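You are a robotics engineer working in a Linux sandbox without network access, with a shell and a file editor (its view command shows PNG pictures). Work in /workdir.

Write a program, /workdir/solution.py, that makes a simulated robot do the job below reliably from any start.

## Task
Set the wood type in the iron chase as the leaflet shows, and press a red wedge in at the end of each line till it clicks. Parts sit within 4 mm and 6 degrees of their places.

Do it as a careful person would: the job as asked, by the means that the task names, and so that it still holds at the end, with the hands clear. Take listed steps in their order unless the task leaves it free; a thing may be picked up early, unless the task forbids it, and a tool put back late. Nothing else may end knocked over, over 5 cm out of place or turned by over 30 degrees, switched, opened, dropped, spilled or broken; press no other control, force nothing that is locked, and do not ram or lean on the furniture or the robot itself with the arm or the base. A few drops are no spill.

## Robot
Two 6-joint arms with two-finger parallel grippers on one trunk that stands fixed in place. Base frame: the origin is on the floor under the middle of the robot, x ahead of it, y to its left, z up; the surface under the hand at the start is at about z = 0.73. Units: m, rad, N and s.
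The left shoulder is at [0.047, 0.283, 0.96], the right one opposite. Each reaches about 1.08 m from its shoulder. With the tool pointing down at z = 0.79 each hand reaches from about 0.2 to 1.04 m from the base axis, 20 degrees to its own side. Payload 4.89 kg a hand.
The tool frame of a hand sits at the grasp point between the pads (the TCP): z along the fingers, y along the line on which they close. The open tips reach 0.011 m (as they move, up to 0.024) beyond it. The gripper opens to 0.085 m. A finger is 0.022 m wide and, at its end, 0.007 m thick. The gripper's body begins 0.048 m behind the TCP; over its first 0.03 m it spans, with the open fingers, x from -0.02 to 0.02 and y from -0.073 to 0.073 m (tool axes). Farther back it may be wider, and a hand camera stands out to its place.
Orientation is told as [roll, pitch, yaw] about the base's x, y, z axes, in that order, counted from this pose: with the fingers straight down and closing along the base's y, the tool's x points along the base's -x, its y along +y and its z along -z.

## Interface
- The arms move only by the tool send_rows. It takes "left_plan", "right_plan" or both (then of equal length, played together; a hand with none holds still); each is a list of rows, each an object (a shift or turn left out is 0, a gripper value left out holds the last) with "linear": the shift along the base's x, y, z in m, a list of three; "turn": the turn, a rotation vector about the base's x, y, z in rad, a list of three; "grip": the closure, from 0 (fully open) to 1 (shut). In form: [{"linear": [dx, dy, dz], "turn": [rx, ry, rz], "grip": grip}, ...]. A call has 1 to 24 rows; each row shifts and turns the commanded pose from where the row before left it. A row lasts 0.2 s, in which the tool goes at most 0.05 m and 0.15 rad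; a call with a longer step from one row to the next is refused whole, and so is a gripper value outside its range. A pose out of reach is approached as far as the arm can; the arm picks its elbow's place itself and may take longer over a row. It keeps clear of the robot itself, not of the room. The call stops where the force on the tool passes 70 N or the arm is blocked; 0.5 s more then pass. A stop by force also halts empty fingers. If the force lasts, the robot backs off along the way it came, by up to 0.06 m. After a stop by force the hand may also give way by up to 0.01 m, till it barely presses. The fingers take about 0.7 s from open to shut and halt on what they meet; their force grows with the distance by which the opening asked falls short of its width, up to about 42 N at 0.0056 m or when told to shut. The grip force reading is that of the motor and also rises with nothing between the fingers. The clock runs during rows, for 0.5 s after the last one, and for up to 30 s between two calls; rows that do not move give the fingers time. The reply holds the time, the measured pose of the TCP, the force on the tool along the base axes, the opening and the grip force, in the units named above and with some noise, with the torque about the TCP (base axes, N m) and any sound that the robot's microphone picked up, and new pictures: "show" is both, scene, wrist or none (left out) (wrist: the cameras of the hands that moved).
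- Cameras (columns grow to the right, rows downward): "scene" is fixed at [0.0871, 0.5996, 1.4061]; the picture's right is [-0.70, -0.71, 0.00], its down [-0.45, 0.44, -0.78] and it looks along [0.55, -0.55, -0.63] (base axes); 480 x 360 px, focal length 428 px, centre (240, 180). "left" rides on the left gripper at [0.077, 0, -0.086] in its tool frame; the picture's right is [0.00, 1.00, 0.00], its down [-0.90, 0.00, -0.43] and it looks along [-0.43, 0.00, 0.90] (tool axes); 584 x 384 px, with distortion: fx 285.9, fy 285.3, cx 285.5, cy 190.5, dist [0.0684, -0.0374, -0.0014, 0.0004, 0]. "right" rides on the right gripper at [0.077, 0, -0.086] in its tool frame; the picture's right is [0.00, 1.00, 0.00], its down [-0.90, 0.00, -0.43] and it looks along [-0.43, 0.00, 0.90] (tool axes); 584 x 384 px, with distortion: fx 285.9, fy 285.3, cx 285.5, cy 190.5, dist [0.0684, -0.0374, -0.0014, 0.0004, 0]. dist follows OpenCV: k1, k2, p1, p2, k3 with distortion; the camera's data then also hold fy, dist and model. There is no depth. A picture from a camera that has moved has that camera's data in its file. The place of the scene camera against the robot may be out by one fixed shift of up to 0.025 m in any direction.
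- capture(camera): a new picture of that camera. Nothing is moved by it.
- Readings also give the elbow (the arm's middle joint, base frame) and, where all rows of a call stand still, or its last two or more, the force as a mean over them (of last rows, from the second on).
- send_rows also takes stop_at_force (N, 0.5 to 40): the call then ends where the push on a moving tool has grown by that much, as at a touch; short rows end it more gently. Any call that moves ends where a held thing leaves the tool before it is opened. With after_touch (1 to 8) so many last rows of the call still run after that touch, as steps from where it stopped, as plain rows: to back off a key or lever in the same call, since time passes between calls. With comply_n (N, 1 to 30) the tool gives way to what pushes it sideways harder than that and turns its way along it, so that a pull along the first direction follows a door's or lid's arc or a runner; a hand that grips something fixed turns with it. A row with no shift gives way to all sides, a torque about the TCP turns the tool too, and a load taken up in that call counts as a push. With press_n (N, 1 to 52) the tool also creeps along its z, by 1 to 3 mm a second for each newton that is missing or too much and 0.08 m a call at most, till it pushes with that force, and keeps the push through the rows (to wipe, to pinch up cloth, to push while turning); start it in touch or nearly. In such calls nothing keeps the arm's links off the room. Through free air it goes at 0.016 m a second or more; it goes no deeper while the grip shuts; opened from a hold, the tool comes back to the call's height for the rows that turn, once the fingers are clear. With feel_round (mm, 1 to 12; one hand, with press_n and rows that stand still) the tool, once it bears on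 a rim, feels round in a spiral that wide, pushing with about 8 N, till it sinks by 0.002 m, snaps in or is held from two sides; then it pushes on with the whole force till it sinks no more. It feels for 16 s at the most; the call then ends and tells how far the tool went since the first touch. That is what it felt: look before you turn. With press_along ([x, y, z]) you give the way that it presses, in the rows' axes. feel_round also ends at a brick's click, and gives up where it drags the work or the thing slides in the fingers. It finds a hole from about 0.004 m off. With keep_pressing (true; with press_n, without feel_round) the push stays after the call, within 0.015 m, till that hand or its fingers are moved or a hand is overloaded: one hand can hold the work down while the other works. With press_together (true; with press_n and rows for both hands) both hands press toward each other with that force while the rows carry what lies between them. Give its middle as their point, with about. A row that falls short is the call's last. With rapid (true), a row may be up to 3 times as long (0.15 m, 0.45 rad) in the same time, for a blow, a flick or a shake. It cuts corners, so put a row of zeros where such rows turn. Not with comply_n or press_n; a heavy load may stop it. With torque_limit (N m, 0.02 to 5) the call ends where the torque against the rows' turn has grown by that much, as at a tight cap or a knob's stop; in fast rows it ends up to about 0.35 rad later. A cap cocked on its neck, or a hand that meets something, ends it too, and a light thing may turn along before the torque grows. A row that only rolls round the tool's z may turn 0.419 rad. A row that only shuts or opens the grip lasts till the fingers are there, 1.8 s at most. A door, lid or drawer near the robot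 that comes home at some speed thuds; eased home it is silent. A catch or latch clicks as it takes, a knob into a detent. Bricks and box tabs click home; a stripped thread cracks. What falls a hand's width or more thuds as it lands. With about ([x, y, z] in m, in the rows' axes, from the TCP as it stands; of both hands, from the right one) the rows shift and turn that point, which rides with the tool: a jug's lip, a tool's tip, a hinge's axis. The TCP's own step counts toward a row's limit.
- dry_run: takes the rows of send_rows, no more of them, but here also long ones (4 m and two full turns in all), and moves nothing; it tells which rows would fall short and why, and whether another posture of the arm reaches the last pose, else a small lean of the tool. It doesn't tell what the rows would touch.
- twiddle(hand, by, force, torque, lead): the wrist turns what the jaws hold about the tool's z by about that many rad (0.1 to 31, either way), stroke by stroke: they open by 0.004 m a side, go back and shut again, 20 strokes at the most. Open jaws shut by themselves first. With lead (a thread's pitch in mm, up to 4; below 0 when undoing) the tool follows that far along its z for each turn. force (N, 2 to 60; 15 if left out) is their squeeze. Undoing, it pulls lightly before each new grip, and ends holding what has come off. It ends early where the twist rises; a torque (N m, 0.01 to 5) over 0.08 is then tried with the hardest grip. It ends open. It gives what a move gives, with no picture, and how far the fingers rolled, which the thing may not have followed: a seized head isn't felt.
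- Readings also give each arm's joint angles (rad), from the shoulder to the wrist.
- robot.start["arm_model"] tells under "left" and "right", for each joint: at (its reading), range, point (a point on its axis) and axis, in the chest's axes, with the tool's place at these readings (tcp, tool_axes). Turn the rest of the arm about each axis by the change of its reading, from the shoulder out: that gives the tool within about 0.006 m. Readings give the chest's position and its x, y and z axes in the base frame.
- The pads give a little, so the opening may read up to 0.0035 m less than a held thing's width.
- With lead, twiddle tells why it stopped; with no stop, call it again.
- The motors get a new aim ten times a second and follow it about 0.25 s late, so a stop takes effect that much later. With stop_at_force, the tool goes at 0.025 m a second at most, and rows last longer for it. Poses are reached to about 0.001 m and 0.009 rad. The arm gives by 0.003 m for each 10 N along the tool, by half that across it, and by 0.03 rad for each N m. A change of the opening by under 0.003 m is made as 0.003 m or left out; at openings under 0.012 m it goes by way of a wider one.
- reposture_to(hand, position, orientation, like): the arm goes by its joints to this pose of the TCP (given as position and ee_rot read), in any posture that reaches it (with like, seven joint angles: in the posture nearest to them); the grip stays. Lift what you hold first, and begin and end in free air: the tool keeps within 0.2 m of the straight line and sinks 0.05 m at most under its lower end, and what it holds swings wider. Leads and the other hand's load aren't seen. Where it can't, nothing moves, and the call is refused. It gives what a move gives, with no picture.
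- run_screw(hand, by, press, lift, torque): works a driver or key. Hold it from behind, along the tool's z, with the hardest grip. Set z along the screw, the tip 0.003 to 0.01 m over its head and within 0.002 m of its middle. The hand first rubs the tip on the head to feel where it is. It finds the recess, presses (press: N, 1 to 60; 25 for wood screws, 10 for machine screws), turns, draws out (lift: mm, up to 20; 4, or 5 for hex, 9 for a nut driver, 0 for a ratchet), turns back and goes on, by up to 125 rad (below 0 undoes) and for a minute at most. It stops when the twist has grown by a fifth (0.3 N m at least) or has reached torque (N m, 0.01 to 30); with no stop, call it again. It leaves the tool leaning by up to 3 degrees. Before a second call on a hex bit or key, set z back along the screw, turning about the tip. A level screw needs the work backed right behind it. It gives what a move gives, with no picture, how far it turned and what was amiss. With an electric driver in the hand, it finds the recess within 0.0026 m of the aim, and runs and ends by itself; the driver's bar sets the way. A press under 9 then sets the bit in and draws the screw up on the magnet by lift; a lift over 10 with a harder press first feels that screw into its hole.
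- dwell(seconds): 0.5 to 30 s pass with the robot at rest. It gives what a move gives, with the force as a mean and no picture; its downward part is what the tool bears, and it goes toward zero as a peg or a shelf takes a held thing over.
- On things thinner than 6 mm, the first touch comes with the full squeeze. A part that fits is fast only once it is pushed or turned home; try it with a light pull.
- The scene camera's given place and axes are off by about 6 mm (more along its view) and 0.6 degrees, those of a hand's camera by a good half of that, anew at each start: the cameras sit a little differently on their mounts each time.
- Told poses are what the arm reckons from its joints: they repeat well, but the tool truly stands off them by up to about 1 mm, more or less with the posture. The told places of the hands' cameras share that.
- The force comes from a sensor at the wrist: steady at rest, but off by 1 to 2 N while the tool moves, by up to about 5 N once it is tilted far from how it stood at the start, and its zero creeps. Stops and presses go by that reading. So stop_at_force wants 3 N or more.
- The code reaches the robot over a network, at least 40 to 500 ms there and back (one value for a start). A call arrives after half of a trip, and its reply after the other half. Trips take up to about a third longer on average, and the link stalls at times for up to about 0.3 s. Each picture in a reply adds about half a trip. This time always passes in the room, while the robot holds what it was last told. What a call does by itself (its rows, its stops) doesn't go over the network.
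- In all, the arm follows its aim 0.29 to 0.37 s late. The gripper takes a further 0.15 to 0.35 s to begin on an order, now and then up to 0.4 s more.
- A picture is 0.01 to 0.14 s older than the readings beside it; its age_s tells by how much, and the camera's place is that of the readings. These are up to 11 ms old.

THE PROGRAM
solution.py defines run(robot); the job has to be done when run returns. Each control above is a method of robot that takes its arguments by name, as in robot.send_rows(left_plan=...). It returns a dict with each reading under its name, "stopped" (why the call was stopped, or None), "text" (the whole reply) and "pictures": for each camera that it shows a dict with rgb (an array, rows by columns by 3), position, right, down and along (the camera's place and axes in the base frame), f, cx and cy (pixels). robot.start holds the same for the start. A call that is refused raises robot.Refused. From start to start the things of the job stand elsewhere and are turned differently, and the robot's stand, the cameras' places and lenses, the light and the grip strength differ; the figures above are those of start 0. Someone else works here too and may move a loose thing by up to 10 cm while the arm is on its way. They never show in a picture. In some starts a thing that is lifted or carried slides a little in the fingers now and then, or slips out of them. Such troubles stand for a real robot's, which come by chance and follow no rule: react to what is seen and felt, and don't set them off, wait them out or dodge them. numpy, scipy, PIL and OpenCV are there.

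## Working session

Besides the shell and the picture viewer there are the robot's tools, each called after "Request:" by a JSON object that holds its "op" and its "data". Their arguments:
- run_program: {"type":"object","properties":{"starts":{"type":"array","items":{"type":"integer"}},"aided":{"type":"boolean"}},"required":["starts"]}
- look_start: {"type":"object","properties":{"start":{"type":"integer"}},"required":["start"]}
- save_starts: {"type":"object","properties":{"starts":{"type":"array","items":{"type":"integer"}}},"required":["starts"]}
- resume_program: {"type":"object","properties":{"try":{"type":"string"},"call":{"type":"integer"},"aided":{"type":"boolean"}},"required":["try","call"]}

Start 0 reads:
time_s: 0.0
left_position: [0.6227, 0.2326, 1.0268]
left_ee_rot: [0.0, 0.0, 0.0]
left_wrist_force: [0.0, 0.0, 0.0]
left_wrist_torque: [0.0, 0.0, 0.0]
left_finger_gap: 0.0852
left_grasp_force: 0.1
left_joint angles: [0.093, 0.237, 0.0, 1.604, 1.841, 1.571, 0.093]
left_elbow: [0.1589, 0.4039, 1.373]
right_position: [0.5625, -0.356, 1.0723]
right_ee_rot: [0.0, -0.002, 0.0]
right_wrist_force: [0.0, 0.0, 0.0]
right_wrist_torque: [0.0, 0.0, 0.0]
right_finger_gap: 0.0852
right_grasp_force: 0.2
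right_joint angles: [-0.14, 0.007, 0.0, 1.745, 1.754, 1.571, -0.14]
right_elbow: [0.0629, -0.4129, 1.385]
chest position: [0.0001, -0.0001, 0.9599]
chest axes: [[1.0, -0.0004, 0.0], [0.0004, 1.0, 0.0], [0.0, 0.0, 1.0]]
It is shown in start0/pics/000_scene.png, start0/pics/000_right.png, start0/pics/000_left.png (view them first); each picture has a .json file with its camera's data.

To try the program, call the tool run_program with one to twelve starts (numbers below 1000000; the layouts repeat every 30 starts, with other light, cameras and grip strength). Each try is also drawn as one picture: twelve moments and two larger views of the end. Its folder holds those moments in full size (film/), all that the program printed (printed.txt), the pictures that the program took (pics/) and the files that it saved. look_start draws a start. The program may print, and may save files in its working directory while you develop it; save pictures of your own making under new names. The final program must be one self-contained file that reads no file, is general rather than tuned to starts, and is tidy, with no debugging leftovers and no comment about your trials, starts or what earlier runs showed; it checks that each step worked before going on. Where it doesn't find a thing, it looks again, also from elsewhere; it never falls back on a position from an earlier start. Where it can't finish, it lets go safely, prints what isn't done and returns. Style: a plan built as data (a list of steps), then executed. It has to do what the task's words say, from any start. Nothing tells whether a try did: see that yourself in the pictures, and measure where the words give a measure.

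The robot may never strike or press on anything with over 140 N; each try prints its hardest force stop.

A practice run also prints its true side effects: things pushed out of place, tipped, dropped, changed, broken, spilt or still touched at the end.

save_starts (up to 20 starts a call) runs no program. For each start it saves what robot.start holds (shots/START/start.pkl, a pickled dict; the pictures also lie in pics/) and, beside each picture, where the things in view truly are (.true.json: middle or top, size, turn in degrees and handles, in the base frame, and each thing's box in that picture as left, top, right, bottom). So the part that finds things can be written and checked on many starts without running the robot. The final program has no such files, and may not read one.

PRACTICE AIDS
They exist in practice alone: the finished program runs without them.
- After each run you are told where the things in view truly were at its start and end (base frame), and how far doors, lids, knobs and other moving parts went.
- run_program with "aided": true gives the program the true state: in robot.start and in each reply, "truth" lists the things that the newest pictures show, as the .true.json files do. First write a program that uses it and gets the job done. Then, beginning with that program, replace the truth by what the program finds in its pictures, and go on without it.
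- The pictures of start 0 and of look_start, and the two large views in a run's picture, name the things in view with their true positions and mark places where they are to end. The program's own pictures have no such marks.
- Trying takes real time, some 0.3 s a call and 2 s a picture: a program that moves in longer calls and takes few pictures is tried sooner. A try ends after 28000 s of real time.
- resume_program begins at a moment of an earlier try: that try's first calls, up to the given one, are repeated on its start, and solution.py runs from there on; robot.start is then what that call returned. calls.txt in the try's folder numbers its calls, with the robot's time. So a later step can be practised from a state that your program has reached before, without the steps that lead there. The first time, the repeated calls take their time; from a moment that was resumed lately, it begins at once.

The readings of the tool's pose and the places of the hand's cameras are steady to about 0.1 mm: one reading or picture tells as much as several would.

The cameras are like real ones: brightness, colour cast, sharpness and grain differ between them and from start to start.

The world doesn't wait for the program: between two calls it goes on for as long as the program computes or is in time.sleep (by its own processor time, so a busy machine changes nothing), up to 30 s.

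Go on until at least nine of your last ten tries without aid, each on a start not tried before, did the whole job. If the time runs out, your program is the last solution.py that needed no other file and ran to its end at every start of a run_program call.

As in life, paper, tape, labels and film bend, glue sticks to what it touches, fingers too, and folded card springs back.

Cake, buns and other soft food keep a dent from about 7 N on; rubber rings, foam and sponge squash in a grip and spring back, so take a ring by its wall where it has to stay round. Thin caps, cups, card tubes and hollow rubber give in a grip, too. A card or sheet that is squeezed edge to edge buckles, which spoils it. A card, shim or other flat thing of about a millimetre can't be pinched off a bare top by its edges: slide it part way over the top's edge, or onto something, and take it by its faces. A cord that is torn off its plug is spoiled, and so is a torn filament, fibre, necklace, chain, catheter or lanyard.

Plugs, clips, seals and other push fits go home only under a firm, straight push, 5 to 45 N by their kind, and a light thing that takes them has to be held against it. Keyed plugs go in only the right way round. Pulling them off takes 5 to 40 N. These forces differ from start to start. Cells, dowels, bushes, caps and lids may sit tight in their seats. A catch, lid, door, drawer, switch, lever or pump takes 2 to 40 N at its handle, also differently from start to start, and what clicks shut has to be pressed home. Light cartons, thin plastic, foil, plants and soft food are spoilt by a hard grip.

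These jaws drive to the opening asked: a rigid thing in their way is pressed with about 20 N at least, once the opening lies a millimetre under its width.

```bash
cd /workdir; ls -laR . | head -50; for f in start0/pics/*.json; do echo $f; cat $f; echo; done; nproc; free -g; python3 -V
```

```text
.:
total 16
drwxr-xr-x  4 agent agent 4096 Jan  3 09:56 .
drwxr-xr-x 22 root  root  4096 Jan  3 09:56 ..
drwxr-xr-x  2 agent agent 4096 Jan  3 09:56 pics
drwxr-xr-x  3 agent agent 4096 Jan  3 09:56 start0

./pics:
total 8
drwxr-xr-x 2 agent agent 4096 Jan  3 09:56 .
drwxr-xr-x 4 agent agent 4096 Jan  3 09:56 ..

./start0:
total 12
drwxr-xr-x 3 agent agent 4096 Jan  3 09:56 .
drwxr-xr-x 4 agent agent 4096 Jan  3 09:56 ..
drwxr-xr-x 2 agent agent 4096 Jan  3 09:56 pics

./start0/pics:
total 876
drwxr-xr-x 2 agent agent   4096 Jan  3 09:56 .
drwxr-xr-x 3 agent agent   4096 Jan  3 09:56 ..
-rw-r--r-- 1 agent agent    274 Jan  1  1970 000_left.json
-rw-r--r-- 1 agent agent 309798 Jan  1  1970 000_left.png
-rw-r--r-- 1 agent agent    274 Jan  1  1970 000_right.json
-rw-r--r-- 1 agent agent 268677 Jan  1  1970 000_right.png
-rw-r--r-- 1 agent agent    199 Jan  1  1970 000_scene.json
-rw-r--r-- 1 agent agent 291467 Jan  1  1970 000_scene.png
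start0/pics/000_left.json
{"position": [0.5459, 0.2324, 1.113], "right": [0.0005, 1.0, -0.0011], "down": [0.9027, 0.0001, 0.4301], "along": [0.4301, -0.0012, -0.9027], "f": 285.9, "cx": 285.5, "cy": 190.5, "fy": 285.3, "dist": [0.0684, -0.0374, -0.0014, 0.0004, 0], "model": "radial", "age_s": 0.037}
start0/pics/000_right.json
{"position": [0.4854, -0.3554, 1.1584], "right": [0.0007, 1.0, -0.0017], "down": [0.9024, 0.0001, 0.431], "along": [0.431, -0.0019, -0.9024], "f": 285.9, "cx": 285.5, "cy": 190.5, "fy": 285.3, "dist": [0.0684, -0.0374, -0.0014, 0.0004, 0], "model": "radial", "age_s": 0.042}
start0/pics/000_scene.json
{"position": [0.0871, 0.5996, 1.4061], "right": [-0.7037, -0.7105, 0.0], "down": [-0.4452, 0.4409, -0.7793], "along": [0.5537, -0.5484, -0.6266], "f": 428.5, "cx": 240.0, "cy": 180.0, "age_s": 0.077}
2
               total        used        free      shared  buff/cache   available
Mem:               3           0           3           0           0           3
Swap:              0           0           0
Python 3.13.15
```

View /workdir/start0/pics/000_scene.png

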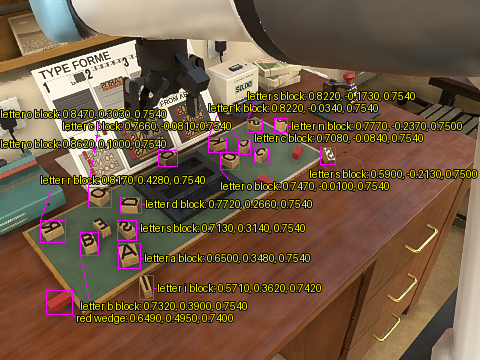

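View /workdir/start0/pics/000_left.png

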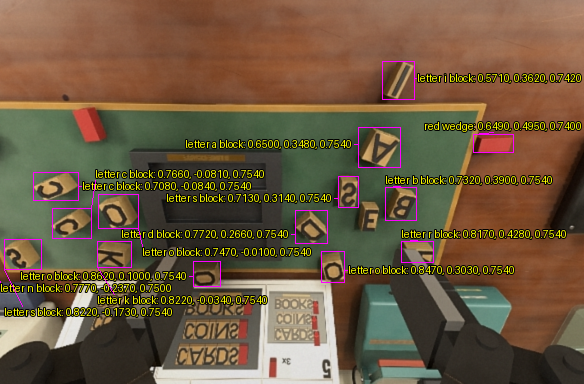

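View /workdir/start0/pics/000_right.png

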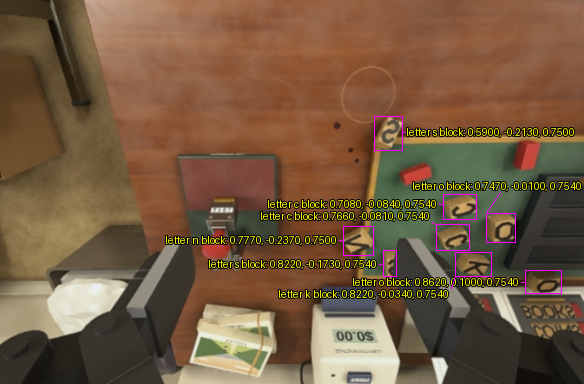

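Request:
{"op": "save_starts", "data": {"starts": [0,1,2,3,4,5,6,7,8,9,10,11,12,13,14,15,16,17,18,19]}}

```text
shots/0: start.pkl, pics/000_scene.true.json, pics/000_right.true.json, pics/000_left.true.json
shots/1: start.pkl, pics/000_scene.true.json, pics/000_right.true.json, pics/000_left.true.json
shots/2: start.pkl, pics/000_scene.true.json, pics/000_right.true.json, pics/000_left.true.json
shots/3: start.pkl, pics/000_scene.true.json, pics/000_right.true.json, pics/000_left.true.json
shots/4: start.pkl, pics/000_scene.true.json, pics/000_right.true.json, pics/000_left.true.json
shots/5: start.pkl, pics/000_scene.true.json, pics/000_right.true.json, pics/000_left.true.json
shots/6: start.pkl, pics/000_scene.true.json, pics/000_right.true.json, pics/000_left.true.json
shots/7: start.pkl, pics/000_scene.true.json, pics/000_right.true.json, pics/000_left.true.json
shots/8: start.pkl, pics/000_scene.true.json, pics/000_right.true.json, pics/000_left.true.json
shots/9: start.pkl, pics/000_scene.true.json, pics/000_right.true.json, pics/000_left.true.json
shots/10: start.pkl, pics/000_scene.true.json, pics/000_right.true.json, pics/000_left.true.json
shots/11: start.pkl, pics/000_scene.true.json, pics/000_right.true.json, pics/000_left.true.json
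shots/12: start.pkl, pics/000_scene.true.json, pics/000_right.true.json, pics/000_left.true.json
shots/13: start.pkl, pics/000_scene.true.json, pics/000_right.true.json, pics/000_left.true.json
shots/14: start.pkl, pics/000_scene.true.json, pics/000_right.true.json, pics/000_left.true.json
shots/15: start.pkl, pics/000_scene.true.json, pics/000_right.true.json, pics/000_left.true.json
shots/16: start.pkl, pics/000_scene.true.json, pics/000_right.true.json, pics/000_left.true.json
shots/17: start.pkl, pics/000_scene.true.json, pics/000_right.true.json, pics/000_left.true.json
shots/18: start.pkl, pics/000_scene.true.json, pics/000_right.true.json, pics/000_left.true.json
shots/19: start.pkl, pics/000_scene.true.json, pics/000_right.true.json, pics/000_left.true.json
```

Request:
{"op": "save_starts", "data": {"starts": [20,21,22,23,24,25,26,27,28,29]}}

```text
shots/20: start.pkl, pics/000_scene.true.json, pics/000_right.true.json, pics/000_left.true.json
shots/21: start.pkl, pics/000_scene.true.json, pics/000_right.true.json, pics/000_left.true.json
shots/22: start.pkl, pics/000_scene.true.json, pics/000_right.true.json, pics/000_left.true.json
shots/23: start.pkl, pics/000_scene.true.json, pics/000_right.true.json, pics/000_left.true.json
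shots/24: start.pkl, pics/000_scene.true.json, pics/000_right.true.json, pics/000_left.true.json
shots/25: start.pkl, pics/000_scene.true.json, pics/000_right.true.json, pics/000_left.true.json
shots/26: start.pkl, pics/000_scene.true.json, pics/000_right.true.json, pics/000_left.true.json
shots/27: start.pkl, pics/000_scene.true.json, pics/000_right.true.json, pics/000_left.true.json
shots/28: start.pkl, pics/000_scene.true.json, pics/000_right.true.json, pics/000_left.true.json
shots/29: start.pkl, pics/000_scene.true.json, pics/000_right.true.json, pics/000_left.true.json
```

```bash
cd /workdir; ls -R shots/0; python3 -c "
import pickle,json
d=pickle.load(open('shots/0/start.pkl','rb'))
for k,v in d.items():
    if k=='pictures':
        for c,p in v.items(): print(c,{a:(b.shape if a=='rgb' else b) for a,b in p.items()})
    else: print(k,repr(v))
"; for c in scene left right; do echo $c; cat shots/0/pics/000_$c.true.json; echo; done; pip list 2>/dev/null
```

```text
shots/0:
pics
start.pkl

shots/0/pics:
000_left.json
000_left.png
000_left.true.json
000_right.json
000_right.png
000_right.true.json
000_scene.json
000_scene.png
000_scene.true.json
stopped None
text 'time_s: 0.0\nleft_position: [0.6227, 0.2326, 1.0268]\nleft_ee_rot: [0.0, 0.0, 0.0]\nleft_wrist_force: [0.0, 0.0, 0.0]\nleft_wrist_torque: [0.0, 0.0, 0.0]\nleft_finger_gap: 0.0852\nleft_grasp_force: 0.1\nleft_joint angles: [0.093, 0.237, 0.0, 1.604, 1.841, 1.571, 0.093]\nleft_elbow: [0.1589, 0.4039, 1.373]\nright_position: [0.5625, -0.356, 1.0723]\nright_ee_rot: [0.0, -0.002, 0.0]\nright_wrist_force: [0.0, 0.0, 0.0]\nright_wrist_torque: [0.0, 0.0, 0.0]\nright_finger_gap: 0.0852\nright_grasp_force: 0.2\nright_joint angles: [-0.14, 0.007, 0.0, 1.745, 1.754, 1.571, -0.14]\nright_elbow: [0.0629, -0.4129, 1.385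]\nchest position: [0.0001, -0.0001, 0.9599]\nchest axes: [[1.0, -0.0004, 0.0], [0.0004, 1.0, 0.0], [0.0, 0.0, 1.0]]'
time_s 0.0
left_position [0.6227, 0.2326, 1.0268]
left_ee_rot [0.0, 0.0, 0.0]
left_wrist_force [0.0, 0.0, 0.0]
left_wrist_torque [0.0, 0.0, 0.0]
left_finger_gap 0.0852
left_grasp_force 0.1
left_joint angles [0.093, 0.237, 0.0, 1.604, 1.841, 1.571, 0.093]
left_elbow [0.1589, 0.4039, 1.373]
right_position [0.5625, -0.356, 1.0723]
right_ee_rot [0.0, -0.002, 0.0]
right_wrist_force [0.0, 0.0, 0.0]
right_wrist_torque [0.0, 0.0, 0.0]
right_finger_gap 0.0852
right_grasp_force 0.2
right_joint angles [-0.14, 0.007, 0.0, 1.745, 1.754, 1.571, -0.14]
right_elbow [0.0629, -0.4129, 1.385]
chest position [0.0001, -0.0001, 0.9599]
chest axes [[1.0, -0.0004, 0.0], [0.0004, 1.0, 0.0], [0.0, 0.0, 1.0]]
scene {'position': array([0.0871, 0.5996, 1.4061]), 'right': array([-0.7037, -0.7105,  0.    ]), 'down': array([-0.4452,  0.4409, -0.7793]), 'along': array([ 0.5537, -0.5484, -0.6266]), 'f': 428.5, 'cx': 240.0, 'cy': 180.0, 'age_s': 0.077, 'rgb': (360, 480, 3)}
right {'position': array([ 0.4854, -0.3554,  1.1584]), 'right': array([ 7.0e-04,  1.0e+00, -1.7e-03]), 'down': array([9.024e-01, 1.000e-04, 4.310e-01]), 'along': array([ 0.431 , -0.0019, -0.9024]), 'f': 285.9, 'cx': 285.5, 'cy': 190.5, 'fy': 285.3, 'dist': array([ 0.0684, -0.0374, -0.0014,  0.0004,  0.    ]), 'model': 'radial', 'age_s': 0.042, 'rgb': (384, 584, 3)}
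left {'position': array([0.5459, 0.2324, 1.113 ]), 'right': array([ 5.0e-04,  1.0e+00, -1.1e-03]), 'down': array([9.027e-01, 1.000e-04, 4.301e-01]), 'along': array([ 0.4301, -0.0012, -0.9027]), 'f': 285.9, 'cx': 285.5, 'cy': 190.5, 'fy': 285.3, 'dist': array([ 0.0684, -0.0374, -0.0014,  0.0004,  0.    ]), 'model': 'radial', 'age_s': 0.037, 'rgb': (384, 584, 3)}
arm_model {'left': {'at': [0.09285, 0.23684, 0.0, 1.60361, 1.84062, 1.57062, 0.09285], 'range': [[-2.96706, 2.96706], [-1.65806, 1.95477], [0.0, 0.0], [0.03491, 2.86234], [-1.15192, 4.76475], [-2.96706, 2.96706], [-3.05433, 3.05433]], 'point': [[0.06, 0.42, 0.0], [0.0472, 0.2826, 0.0], [0.0472, 0.2826, 0.0], [0.1587, 0.4038, 0.4131], [0.5349, 0.3687, 0.3087], [0.5231, 0.2423, 0.3087], [0.6227, 0.233, 0.2087]], 'axis': [[0.0, 0.0, -1.0], [0.0928, 0.9957, 0.0], [0.0, 0.0, 0.0], [0.0928, 0.9957, 0.0], [-0.0928, -0.9957, 0.0], [0.9957, -0.0928, 0.0002], [-0.0001, 0.0002, 1.0]], 'slides': [False, False, False, False, False, False, False], 'tcp': [0.6227, 0.2329, 0.0667], 'tool_axes': [[-1.0, 0.0001, -0.0001], [0.0001, 1.0, -0.0002], [0.0001, -0.0002, -1.0]]}, 'right': {'at': [-0.14032, 0.00628, 0.0, 1.74603, 1.75336, 1.57115, -0.14015], 'range': [[-2.96706, 2.96706], [-1.65806, 1.95477], [0.0, 0.0], [0.03491, 2.86234], [-1.15192, 4.76475], [-2.96706, 2.96706], [-3.05433, 3.05433]], 'point': [[0.06, -0.42, 0.0], [0.0793, -0.2834, 0.0], [0.0793, -0.2834, 0.0], [0.0636, -0.4134, 0.425], [0.4454, -0.4674, 0.3542], [0.4632, -0.3416, 0.3542], [0.5623, -0.3556, 0.2543]], 'axis': [[0.0, 0.0, 1.0], [0.1399, 0.9902, 0.0], [0.0, 0.0, 0.0], [0.1399, 0.9902, 0.0], [-0.1399, -0.9902, 0.0], [-0.9902, 0.1399, -0.0009], [0.0009, -0.0004, -1.0]], 'slides': [False, False, False, False, False, False, False], 'tcp': [0.5624, -0.3557, 0.1122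], 'tool_axes': [[-1.0, 0.0002, -0.0009], [0.0002, 1.0, -0.0004], [0.0009, -0.0004, -1.0]]}}
scene
{"time_s": 0.0, "things": [{"name": "letter c block", "centre": [0.708, -0.084, 0.754], "size": [0.022, 0.038, 0.023], "yaw": 21.0, "tilt": 0, "foot_top_z": [0.742, 0.765], "box": [254, 147, 268, 163]}, {"name": "letter a block", "centre": [0.65, 0.348, 0.754], "size": [0.033, 0.038, 0.023], "yaw": -110.0, "tilt": 0, "foot_top_z": [0.742, 0.765], "box": [118, 243, 140, 268]}, {"name": "letter r block", "centre": [0.817, 0.428, 0.754], "size": [0.026, 0.038, 0.023], "yaw": 178.0, "tilt": 0, "foot_top_z": [0.742, 0.765], "box": [40, 220, 65, 242]}, {"name": "letter d block", "centre": [0.772, 0.266, 0.754], "size": [0.027, 0.038, 0.023], "yaw": 132.0, "tilt": 0, "foot_top_z": [0.742, 0.765], "box": [120, 197, 141, 213]}, {"name": "letter s block", "centre": [0.59, -0.213, 0.75], "size": [0.021, 0.038, 0.023], "yaw": -112.0, "tilt": 29, "foot_top_z": [0.729, 0.771], "box": [320, 147, 335, 164]}, {"name": "letter c block", "centre": [0.766, -0.081, 0.754], "size": [0.022, 0.038, 0.023], "yaw": -151.0, "tilt": 0, "foot_top_z": [0.742, 0.765], "box": [238, 139, 250, 154]}, {"name": "letter o block", "centre": [0.862, 0.1, 0.754], "size": [0.03, 0.038, 0.023], "yaw": -176.0, "tilt": 0, "foot_top_z": [0.742, 0.765], "box": [158, 150, 177, 166]}, {"name": "letter i block", "centre": [0.571, 0.362, 0.742], "size": [0.014, 0.038, 0.023], "yaw": 71.0, "tilt": 0, "foot_top_z": [0.73, 0.753], "box": [139, 275, 153, 299]}, {"name": "letter n block", "centre": [0.777, -0.237, 0.75], "size": [0.032, 0.038, 0.023], "yaw": -140.0, "tilt": 23, "foot_top_z": [0.729, 0.77], "box": [274, 118, 287, 132]}, {"name": "letter s block", "centre": [0.713, 0.314, 0.754], "size": [0.021, 0.038, 0.023], "yaw":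 -90.0, "tilt": 0, "foot_top_z": [0.742, 0.765], "box": [117, 220, 136, 240]}, {"name": "letter b block", "centre": [0.732, 0.39, 0.754], "size": [0.024, 0.038, 0.023], "yaw": 77.0, "tilt": 0, "foot_top_z": [0.742, 0.765], "box": [80, 232, 98, 255]}, {"name": "letter o block", "centre": [0.847, 0.303, 0.754], "size": [0.03, 0.038, 0.023], "yaw": 104.0, "tilt": 0, "foot_top_z": [0.742, 0.765], "box": [88, 187, 111, 207]}, {"name": "letter o block", "centre": [0.747, -0.01, 0.754], "size": [0.03, 0.038, 0.023], "yaw": -76.0, "tilt": 0, "foot_top_z": [0.742, 0.765], "box": [220, 152, 239, 169]}, {"name": "letter k block", "centre": [0.822, -0.034, 0.754], "size": [0.028, 0.038, 0.023], "yaw": 169.0, "tilt": 0, "foot_top_z": [0.742, 0.765], "box": [208, 137, 226, 152]}, {"name": "letter s block", "centre": [0.822, -0.173, 0.754], "size": [0.021, 0.038, 0.023], "yaw": 100.0, "tilt": 0, "foot_top_z": [0.742, 0.765], "box": [247, 119, 262, 132]}, {"name": "red wedge", "centre": [0.649, 0.495, 0.74], "size": [0.018, 0.038, 0.02], "yaw": -179.0, "tilt": 0, "foot_top_z": [0.73, 0.75], "box": [46, 290, 72, 314]}]}
left
{"time_s": 0.0, "things": [{"name": "letter c block", "centre": [0.708, -0.084, 0.754], "size": [0.022, 0.038, 0.023], "yaw": 21.0, "tilt": 0, "foot_top_z": [0.742, 0.765], "box": [33, 172, 78, 200]}, {"name": "letter a block", "centre": [0.65, 0.348, 0.754], "size": [0.033, 0.038, 0.023], "yaw": -110.0, "tilt": 0, "foot_top_z": [0.742, 0.765], "box": [358, 127, 400, 167]}, {"name": "letter r block", "centre": [0.817, 0.428, 0.754], "size": [0.026, 0.038, 0.023], "yaw": 178.0, "tilt": 0, "foot_top_z": [0.742, 0.765], "box": [401, 241, 433, 262]}, {"name": "letter d block", "centre": [0.772, 0.266, 0.754], "size": [0.027, 0.038, 0.023], "yaw": 132.0, "tilt": 0, "foot_top_z":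 [0.742, 0.765], "box": [295, 210, 327, 243]}, {"name": "letter s block", "centre": [0.59, -0.213, 0.75], "size": [0.021, 0.038, 0.023], "yaw": -112.0, "tilt": 29, "foot_top_z": [0.729, 0.771]}, {"name": "letter c block", "centre": [0.766, -0.081, 0.754], "size": [0.022, 0.038, 0.023], "yaw": -151.0, "tilt": 0, "foot_top_z": [0.742, 0.765], "box": [52, 208, 91, 238]}, {"name": "letter o block", "centre": [0.862, 0.1, 0.754], "size": [0.03, 0.038, 0.023], "yaw": -176.0, "tilt": 0, "foot_top_z": [0.742, 0.765], "box": [193, 261, 220, 286]}, {"name": "letter i block", "centre": [0.571, 0.362, 0.742], "size": [0.014, 0.038, 0.023], "yaw": 71.0, "tilt": 0, "foot_top_z": [0.73, 0.753], "box": [382, 61, 414, 99]}, {"name": "letter n block", "centre": [0.777, -0.237, 0.75], "size": [0.032, 0.038, 0.023], "yaw": -140.0, "tilt": 23, "foot_top_z": [0.729, 0.77], "box": [-18, 219, -12, 238]}, {"name": "letter s block", "centre": [0.713, 0.314, 0.754], "size": [0.021, 0.038, 0.023], "yaw": -90.0, "tilt": 0, "foot_top_z": [0.742, 0.765], "box": [338, 176, 358, 207]}, {"name": "letter b block", "centre": [0.732, 0.39, 0.754], "size": [0.024, 0.038, 0.023], "yaw": 77.0, "tilt": 0, "foot_top_z": [0.742, 0.765], "box": [385, 187, 416, 220]}, {"name": "letter o block", "centre": [0.847, 0.303, 0.754], "size": [0.03, 0.038, 0.023], "yaw": 104.0, "tilt": 0, "foot_top_z": [0.742, 0.765], "box": [321, 251, 344, 282]}, {"name": "letter o block", "centre": [0.747, -0.01, 0.754], "size": [0.03, 0.038, 0.023], "yaw": -76.0, "tilt": 0, "foot_top_z": [0.742, 0.765], "box": [98, 194, 138, 228]}, {"name": "letter k block", "centre": [0.822, -0.034, 0.754], "size": [0.028, 0.038, 0.023], "yaw": 169.0, "tilt": 0, "foot_top_z": [0.742, 0.765], "box": [97, 241, 131, 267]}, {"name": "letter s block", "centre":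 [0.822, -0.173, 0.754], "size": [0.021, 0.038, 0.023], "yaw": 100.0, "tilt": 0, "foot_top_z": [0.742, 0.765], "box": [4, 239, 41, 269]}, {"name": "red wedge", "centre": [0.649, 0.495, 0.74], "size": [0.018, 0.038, 0.02], "yaw": -179.0, "tilt": 0, "foot_top_z": [0.73, 0.75], "box": [473, 134, 513, 152]}]}
right
{"time_s": 0.0, "things": [{"name": "letter c block", "centre": [0.708, -0.084, 0.754], "size": [0.022, 0.038, 0.023], "yaw": 21.0, "tilt": 0, "foot_top_z": [0.742, 0.765], "box": [443, 194, 476, 219]}, {"name": "letter a block", "centre": [0.65, 0.348, 0.754], "size": [0.033, 0.038, 0.023], "yaw": -110.0, "tilt": 0, "foot_top_z": [0.742, 0.765]}, {"name": "letter r block", "centre": [0.817, 0.428, 0.754], "size": [0.026, 0.038, 0.023], "yaw": 178.0, "tilt": 0, "foot_top_z": [0.742, 0.765]}, {"name": "letter d block", "centre": [0.772, 0.266, 0.754], "size": [0.027, 0.038, 0.023], "yaw": 132.0, "tilt": 0, "foot_top_z": [0.742, 0.765]}, {"name": "letter s block", "centre": [0.59, -0.213, 0.75], "size": [0.021, 0.038, 0.023], "yaw": -112.0, "tilt": 29, "foot_top_z": [0.729, 0.771], "box": [374, 116, 402, 150]}, {"name": "letter c block", "centre": [0.766, -0.081, 0.754], "size": [0.022, 0.038, 0.023], "yaw": -151.0, "tilt": 0, "foot_top_z": [0.742, 0.765], "box": [436, 224, 469, 250]}, {"name": "letter o block", "centre": [0.862, 0.1, 0.754], "size": [0.03, 0.038, 0.023], "yaw": -176.0, "tilt": 0, "foot_top_z": [0.742, 0.765], "box": [525, 270, 561, 293]}, {"name": "letter i block", "centre": [0.571, 0.362, 0.742], "size": [0.014, 0.038, 0.023], "yaw": 71.0, "tilt": 0, "foot_top_z": [0.73, 0.753]}, {"name": "letter n block", "centre": [0.777, -0.237, 0.75], "size": [0.032, 0.038, 0.023], "yaw": -140.0, "tilt": 23, "foot_top_z": [0.729, 0.77], "box": [343, 226, 373,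 255]}, {"name": "letter s block", "centre": [0.713, 0.314, 0.754], "size": [0.021, 0.038, 0.023], "yaw": -90.0, "tilt": 0, "foot_top_z": [0.742, 0.765]}, {"name": "letter b block", "centre": [0.732, 0.39, 0.754], "size": [0.024, 0.038, 0.023], "yaw": 77.0, "tilt": 0, "foot_top_z": [0.742, 0.765]}, {"name": "letter o block", "centre": [0.847, 0.303, 0.754], "size": [0.03, 0.038, 0.023], "yaw": 104.0, "tilt": 0, "foot_top_z": [0.742, 0.765]}, {"name": "letter o block", "centre": [0.747, -0.01, 0.754], "size": [0.03, 0.038, 0.023], "yaw": -76.0, "tilt": 0, "foot_top_z": [0.742, 0.765], "box": [486, 213, 515, 242]}, {"name": "letter k block", "centre": [0.822, -0.034, 0.754], "size": [0.028, 0.038, 0.023], "yaw": 169.0, "tilt": 0, "foot_top_z": [0.742, 0.765], "box": [455, 252, 491, 276]}, {"name": "letter s block", "centre": [0.822, -0.173, 0.754], "size": [0.021, 0.038, 0.023], "yaw": 100.0, "tilt": 0, "foot_top_z": [0.742, 0.765], "box": [383, 250, 396, 276]}, {"name": "red wedge", "centre": [0.649, 0.495, 0.74], "size": [0.018, 0.038, 0.02], "yaw": -179.0, "tilt": 0, "foot_top_z": [0.73, 0.75]}]}
```

View /workdir/tmp/scene.png

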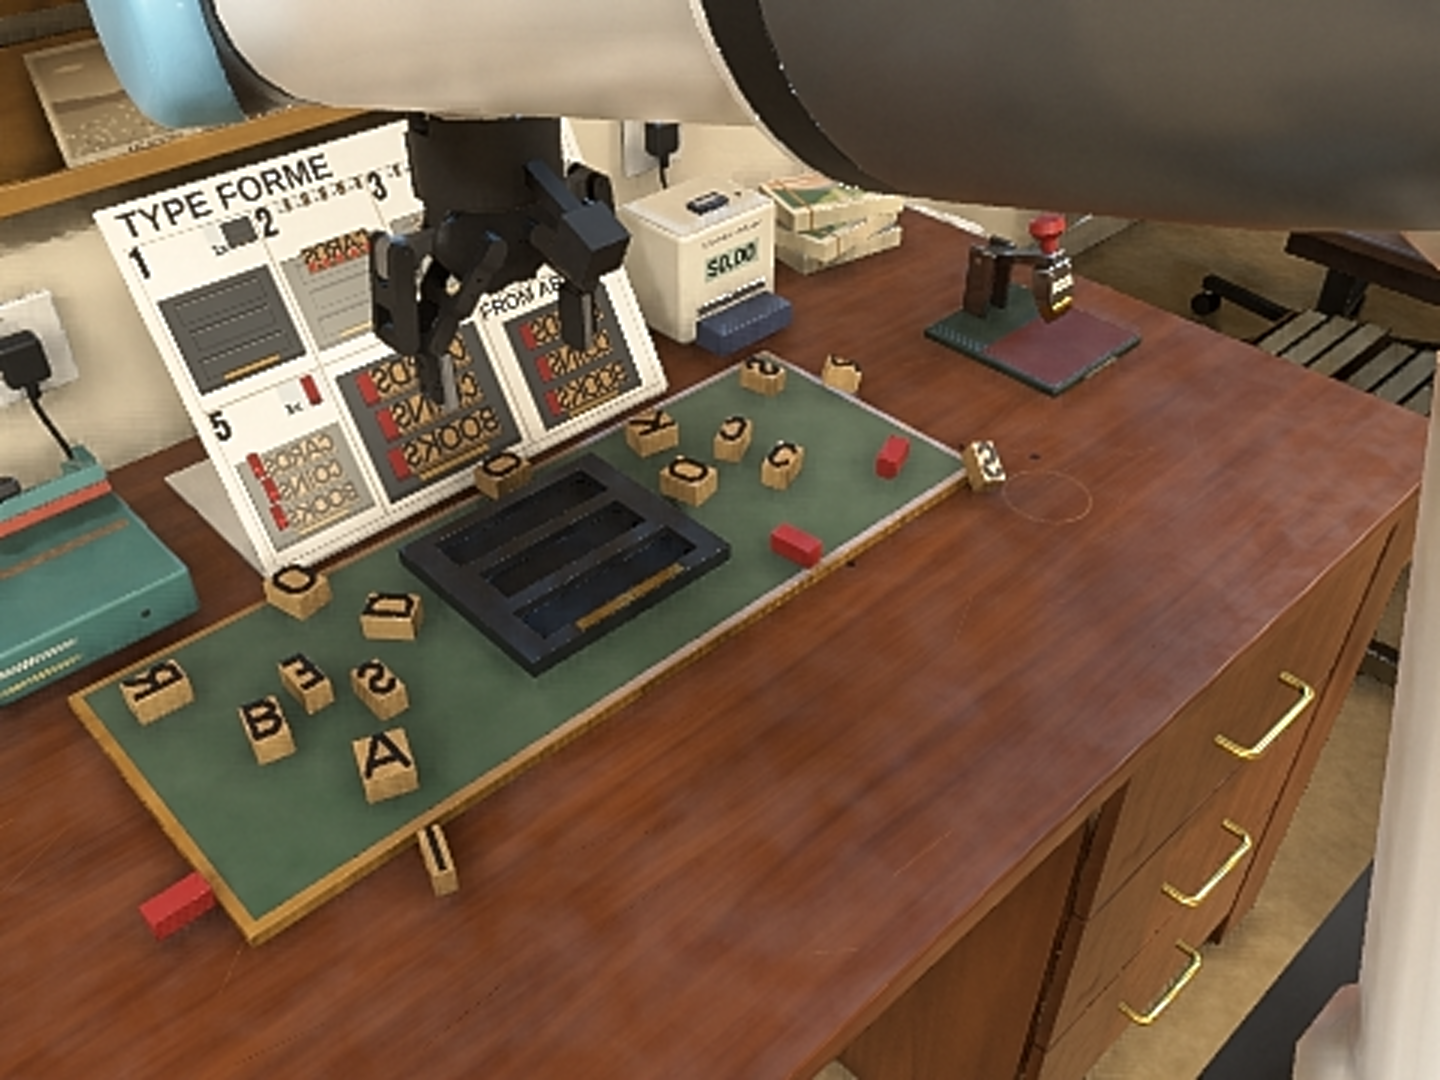

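View /workdir/tmp/left.png

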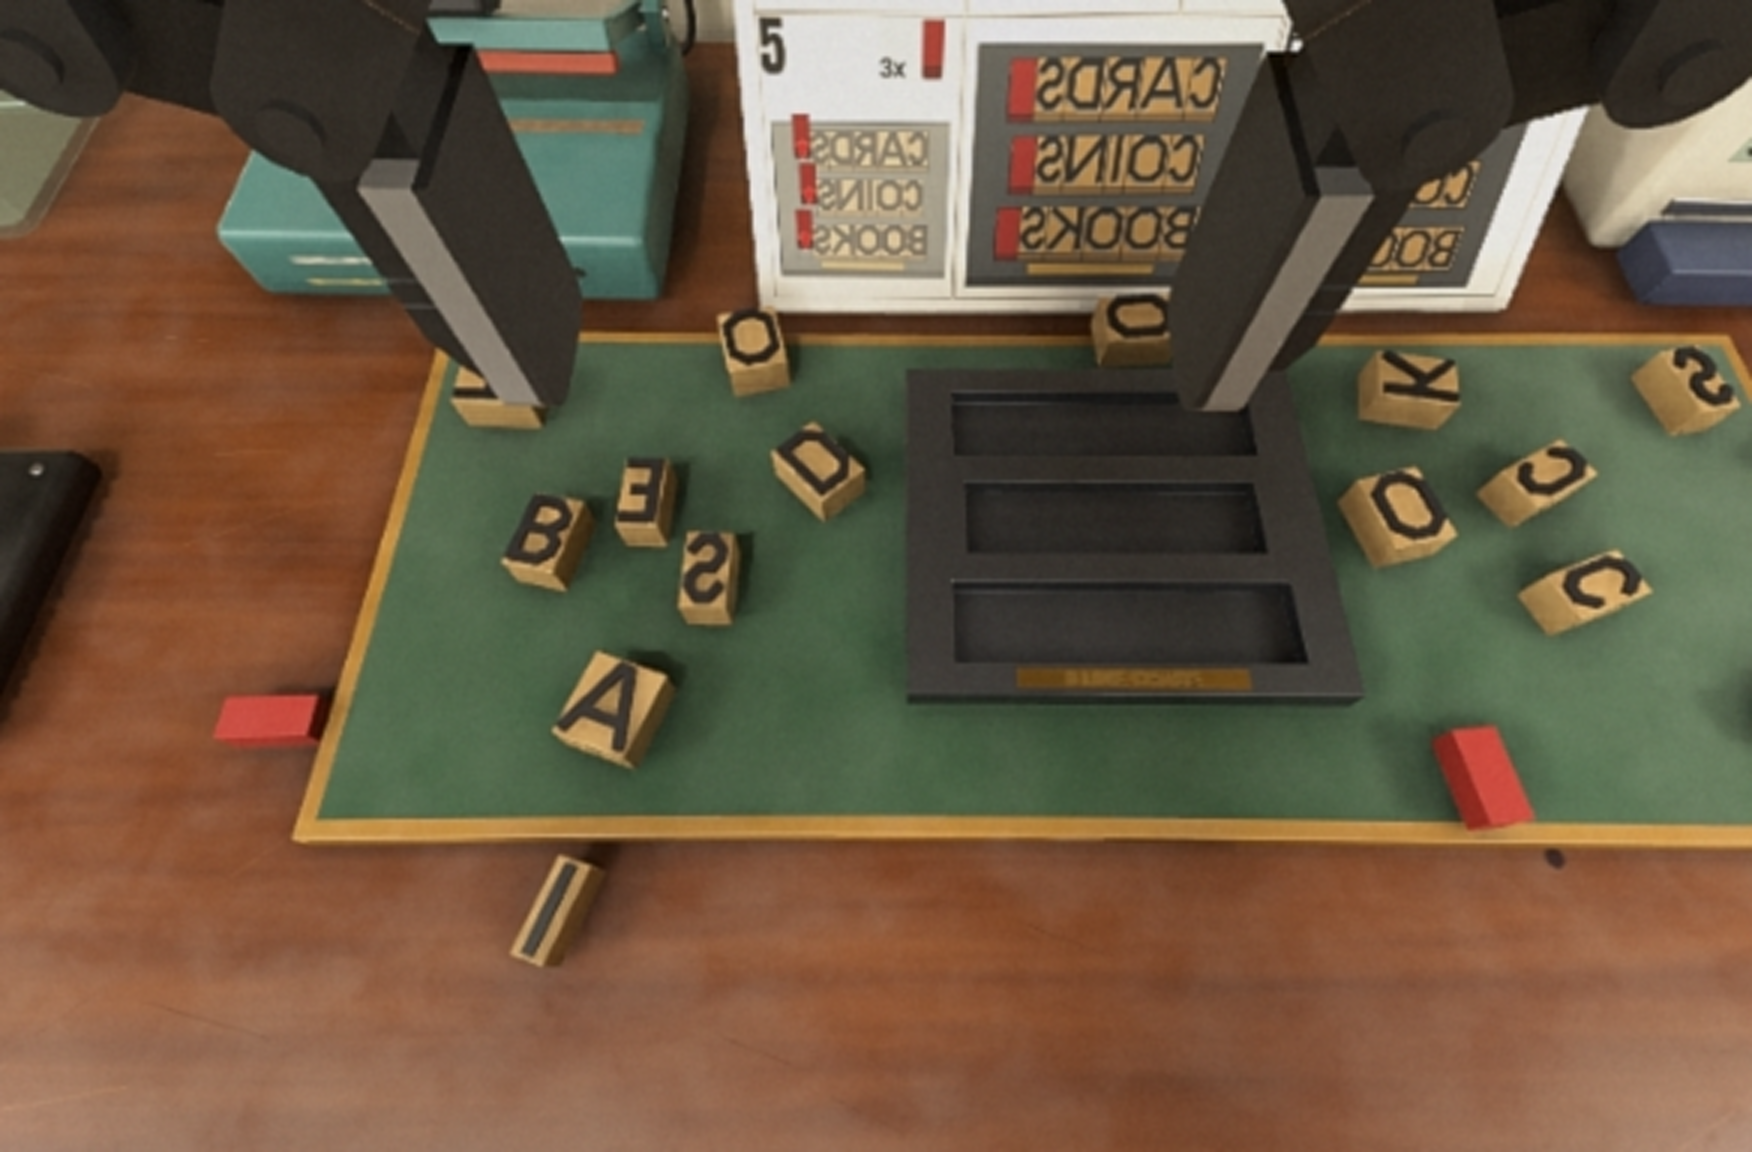

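```bash
cd /workdir; python3 -c "
import cv2,numpy as np
for k in range(3):
  for c in ['scene']:
    ims=[]
    for s in range(k*10,k*10+10):
        im=cv2.imread(f'shots/{s}/pics/000_{c}.png').copy()
        cv2.putText(im,str(s),(5,25),0,0.9,(0,255,255),2)
        ims.append(im)
    ims+= [ims[0]*0]*2
    cv2.imwrite(f'tmp/m{k}.png',np.vstack([np.hstack(ims[i*4:i*4+4]) for i in range(3)]))
"
python3 -c "
import json,pickle
for s in range(30):
    d={}
    for c in ['scene','left','right']:
        for t in json.load(open(f'shots/{s}/pics/000_{c}.true.json'))['things']:
            d[(t['name'],tuple(t['centre']))]=t
    st=pickle.load(open(f'shots/{s}/start.pkl','rb'))
    print(s,len(d),''.join(k[0].split()[1] if k[0].startswith('letter') else '['+k[0]+']' for k in d), 'tilts',[t['tilt'] for t in d.values() if t['tilt']], sorted(set(t['foot_top_z'][0] for t in d.values())), st['left_position'],st['right_position'],st['chest position'])
"
```

```text
0 16 cardscoinsbooks[red wedge] tilts [29, 23] [0.729, 0.73, 0.742] [0.6227, 0.2326, 1.0268] [0.5625, -0.356, 1.0723] [0.0001, -0.0001, 0.9599]
1 16 cardscoinsbooks[red wedge] tilts [20, 31] [0.729, 0.73, 0.742] [0.6191, 0.1301, 0.9888] [0.534, -0.3005, 1.008] [0.0001, -0.0, 0.96]
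2 16 cardscoinsbooks[red wedge] tilts [27, 25] [0.729, 0.73, 0.742] [0.538, 0.1571, 1.0587] [0.6583, -0.4614, 1.007] [0.0001, 0.0001, 0.96]
3 16 cardscoinsbooks[red wedge] tilts [35] [0.729, 0.73, 0.742] [0.5913, 0.0797, 1.0239] [0.5848, -0.3234, 1.0774] [-0.0001, 0.0, 0.9601]
4 16 cardscoinsbooks[red wedge] tilts [90] [0.73, 0.742] [0.6089, 0.2384, 1.0252] [0.698, -0.2447, 1.0183] [0.0, -0.0001, 0.96]
5 16 cardscoinsbooks[red wedge] tilts [26] [0.729, 0.73, 0.742] [0.6353, 0.2061, 1.0313] [0.5906, -0.3051, 1.0281] [-0.0, 0.0001, 0.96]
6 16 cardscoinsbooks[red wedge] tilts [90, 22] [0.729, 0.73, 0.742] [0.551, 0.0996, 1.0371] [0.5186, -0.4098, 1.0851] [0.0001, -0.0, 0.9599]
7 16 cardscoinsbooks[red wedge] tilts [90, 24] [0.729, 0.73, 0.742] [0.5224, 0.2039, 1.0576] [0.6963, -0.2897, 1.038] [-0.0, 0.0001, 0.9601]
8 16 cardscoinsbooks[red wedge] tilts [] [0.742] [0.5886, 0.1959, 1.0318] [0.6348, -0.3253, 0.992] [0.0001, -0.0, 0.9601]
9 16 cardscoinsbooks[red wedge] tilts [] [0.73, 0.742] [0.5812, 0.229, 1.087] [0.5193, -0.2114, 1.0384] [0.0, -0.0, 0.9601]
10 16 cardscoinsbooks[red wedge] tilts [90, 44, 90] [0.729, 0.73, 0.742] [0.5982, 0.1371, 1.0809] [0.5929, -0.3302, 1.066] [-0.0001, -0.0001, 0.9599]
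11 16 cardscoinsbooks[red wedge] tilts [22, 23] [0.73, 0.742] [0.6849, 0.2951, 1.0664] [0.5904, -0.2712, 0.9973] [0.0, 0.0001, 0.96]
12 16 cardscoinsbooks[red wedge] tilts [19, 34] [0.729, 0.73, 0.742] [0.6279, 0.2304, 1.0212] [0.4969, -0.2589, 1.0419] [-0.0001, 0.0001, 0.9602]
13 16 cardscoinsbooks[red wedge] tilts [90, 90] [0.73, 0.742] [0.6387, 0.2885, 1.0307] [0.6832, -0.3092, 0.9989] [-0.0, -0.0, 0.96]
14 16 cardscoinsbooks[red wedge] tilts [31] [0.729, 0.73, 0.742] [0.5258, 0.3349, 1.0269] [0.5449, -0.1312, 1.0599] [-0.0001, -0.0001, 0.9602]
15 16 cardscoinsbooks[red wedge] tilts [90] [0.73, 0.742] [0.5555, 0.2363, 1.0743] [0.5841, -0.3147, 1.0495] [-0.0001, -0.0001, 0.9599]
16 16 cardscoinsbooks[red wedge] tilts [90, 90] [0.73, 0.742] [0.5543, 0.0829, 0.9967] [0.639, -0.3982, 1.0107] [0.0001, 0.0, 0.9599]
17 16 cardscoinsbooks[red wedge] tilts [21] [0.73, 0.742] [0.6874, 0.242, 1.0208] [0.5845, -0.2604, 0.9809] [0.0001, -0.0001, 0.96]
18 16 cardscoinsbooks[red wedge] tilts [90] [0.73, 0.742] [0.5509, 0.107, 1.0864] [0.5325, -0.4461, 1.0613] [0.0, 0.0001, 0.9599]
19 16 cardscoinbooks[red wedge][red wedge] tilts [26] [0.73, 0.742] [0.5442, 0.1338, 1.0057] [0.5307, -0.3064, 1.0565] [0.0001, -0.0001, 0.96]
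20 16 cardscoinsbooks[red wedge] tilts [90] [0.73, 0.742] [0.5217, 0.205, 1.0493] [0.6268, -0.2294, 1.0108] [0.0, 0.0001, 0.9597]
21 16 cardscoinsbooks[red wedge] tilts [26, 90, 31] [0.729, 0.73, 0.742] [0.5347, 0.1683, 1.089] [0.5688, -0.2152, 1.0606] [-0.0, -0.0001, 0.96]
22 16 cardscoinsbooks[red wedge] tilts [] [0.73, 0.742] [0.5266, 0.192, 1.0469] [0.7017, -0.3788, 1.0511] [-0.0002, -0.0, 0.9599]
23 16 cardscoinsbooks[red wedge] tilts [30] [0.729, 0.742] [0.553, 0.0894, 1.0421] [0.6429, -0.4844, 0.9919] [-0.0002, 0.0001, 0.9602]
24 16 cardscoinsbooks[red wedge] tilts [54] [0.73, 0.731, 0.742] [0.6075, 0.1412, 1.0124] [0.5294, -0.3075, 1.0038] [-0.0, -0.0, 0.96]
25 16 cardscoinsbooks[red wedge] tilts [] [0.73, 0.742] [0.5476, 0.1193, 1.0173] [0.6795, -0.4316, 1.0861] [-0.0001, 0.0001, 0.96]
26 16 cardscoinsbooks[red wedge] tilts [26] [0.729, 0.73, 0.742] [0.5398, 0.151, 0.9976] [0.5498, -0.347, 1.0869] [0.0, 0.0, 0.9602]
27 16 cardscoinsbooks[red wedge] tilts [26, 18] [0.729, 0.73, 0.742] [0.5564, 0.2237, 1.0334] [0.5794, -0.2361, 0.9992] [0.0001, 0.0, 0.9599]
28 16 cardscoinsbooks[red wedge] tilts [28, 90] [0.729, 0.73, 0.742] [0.554, 0.0835, 1.051] [0.5455, -0.3644, 1.0422] [-0.0001, 0.0, 0.9602]
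29 16 cardscoinsbooks[red wedge] tilts [] [0.73, 0.742] [0.674, 0.2748, 1.047] [0.5362, -0.3585, 1.0333] [-0.0, -0.0, 0.96]
```

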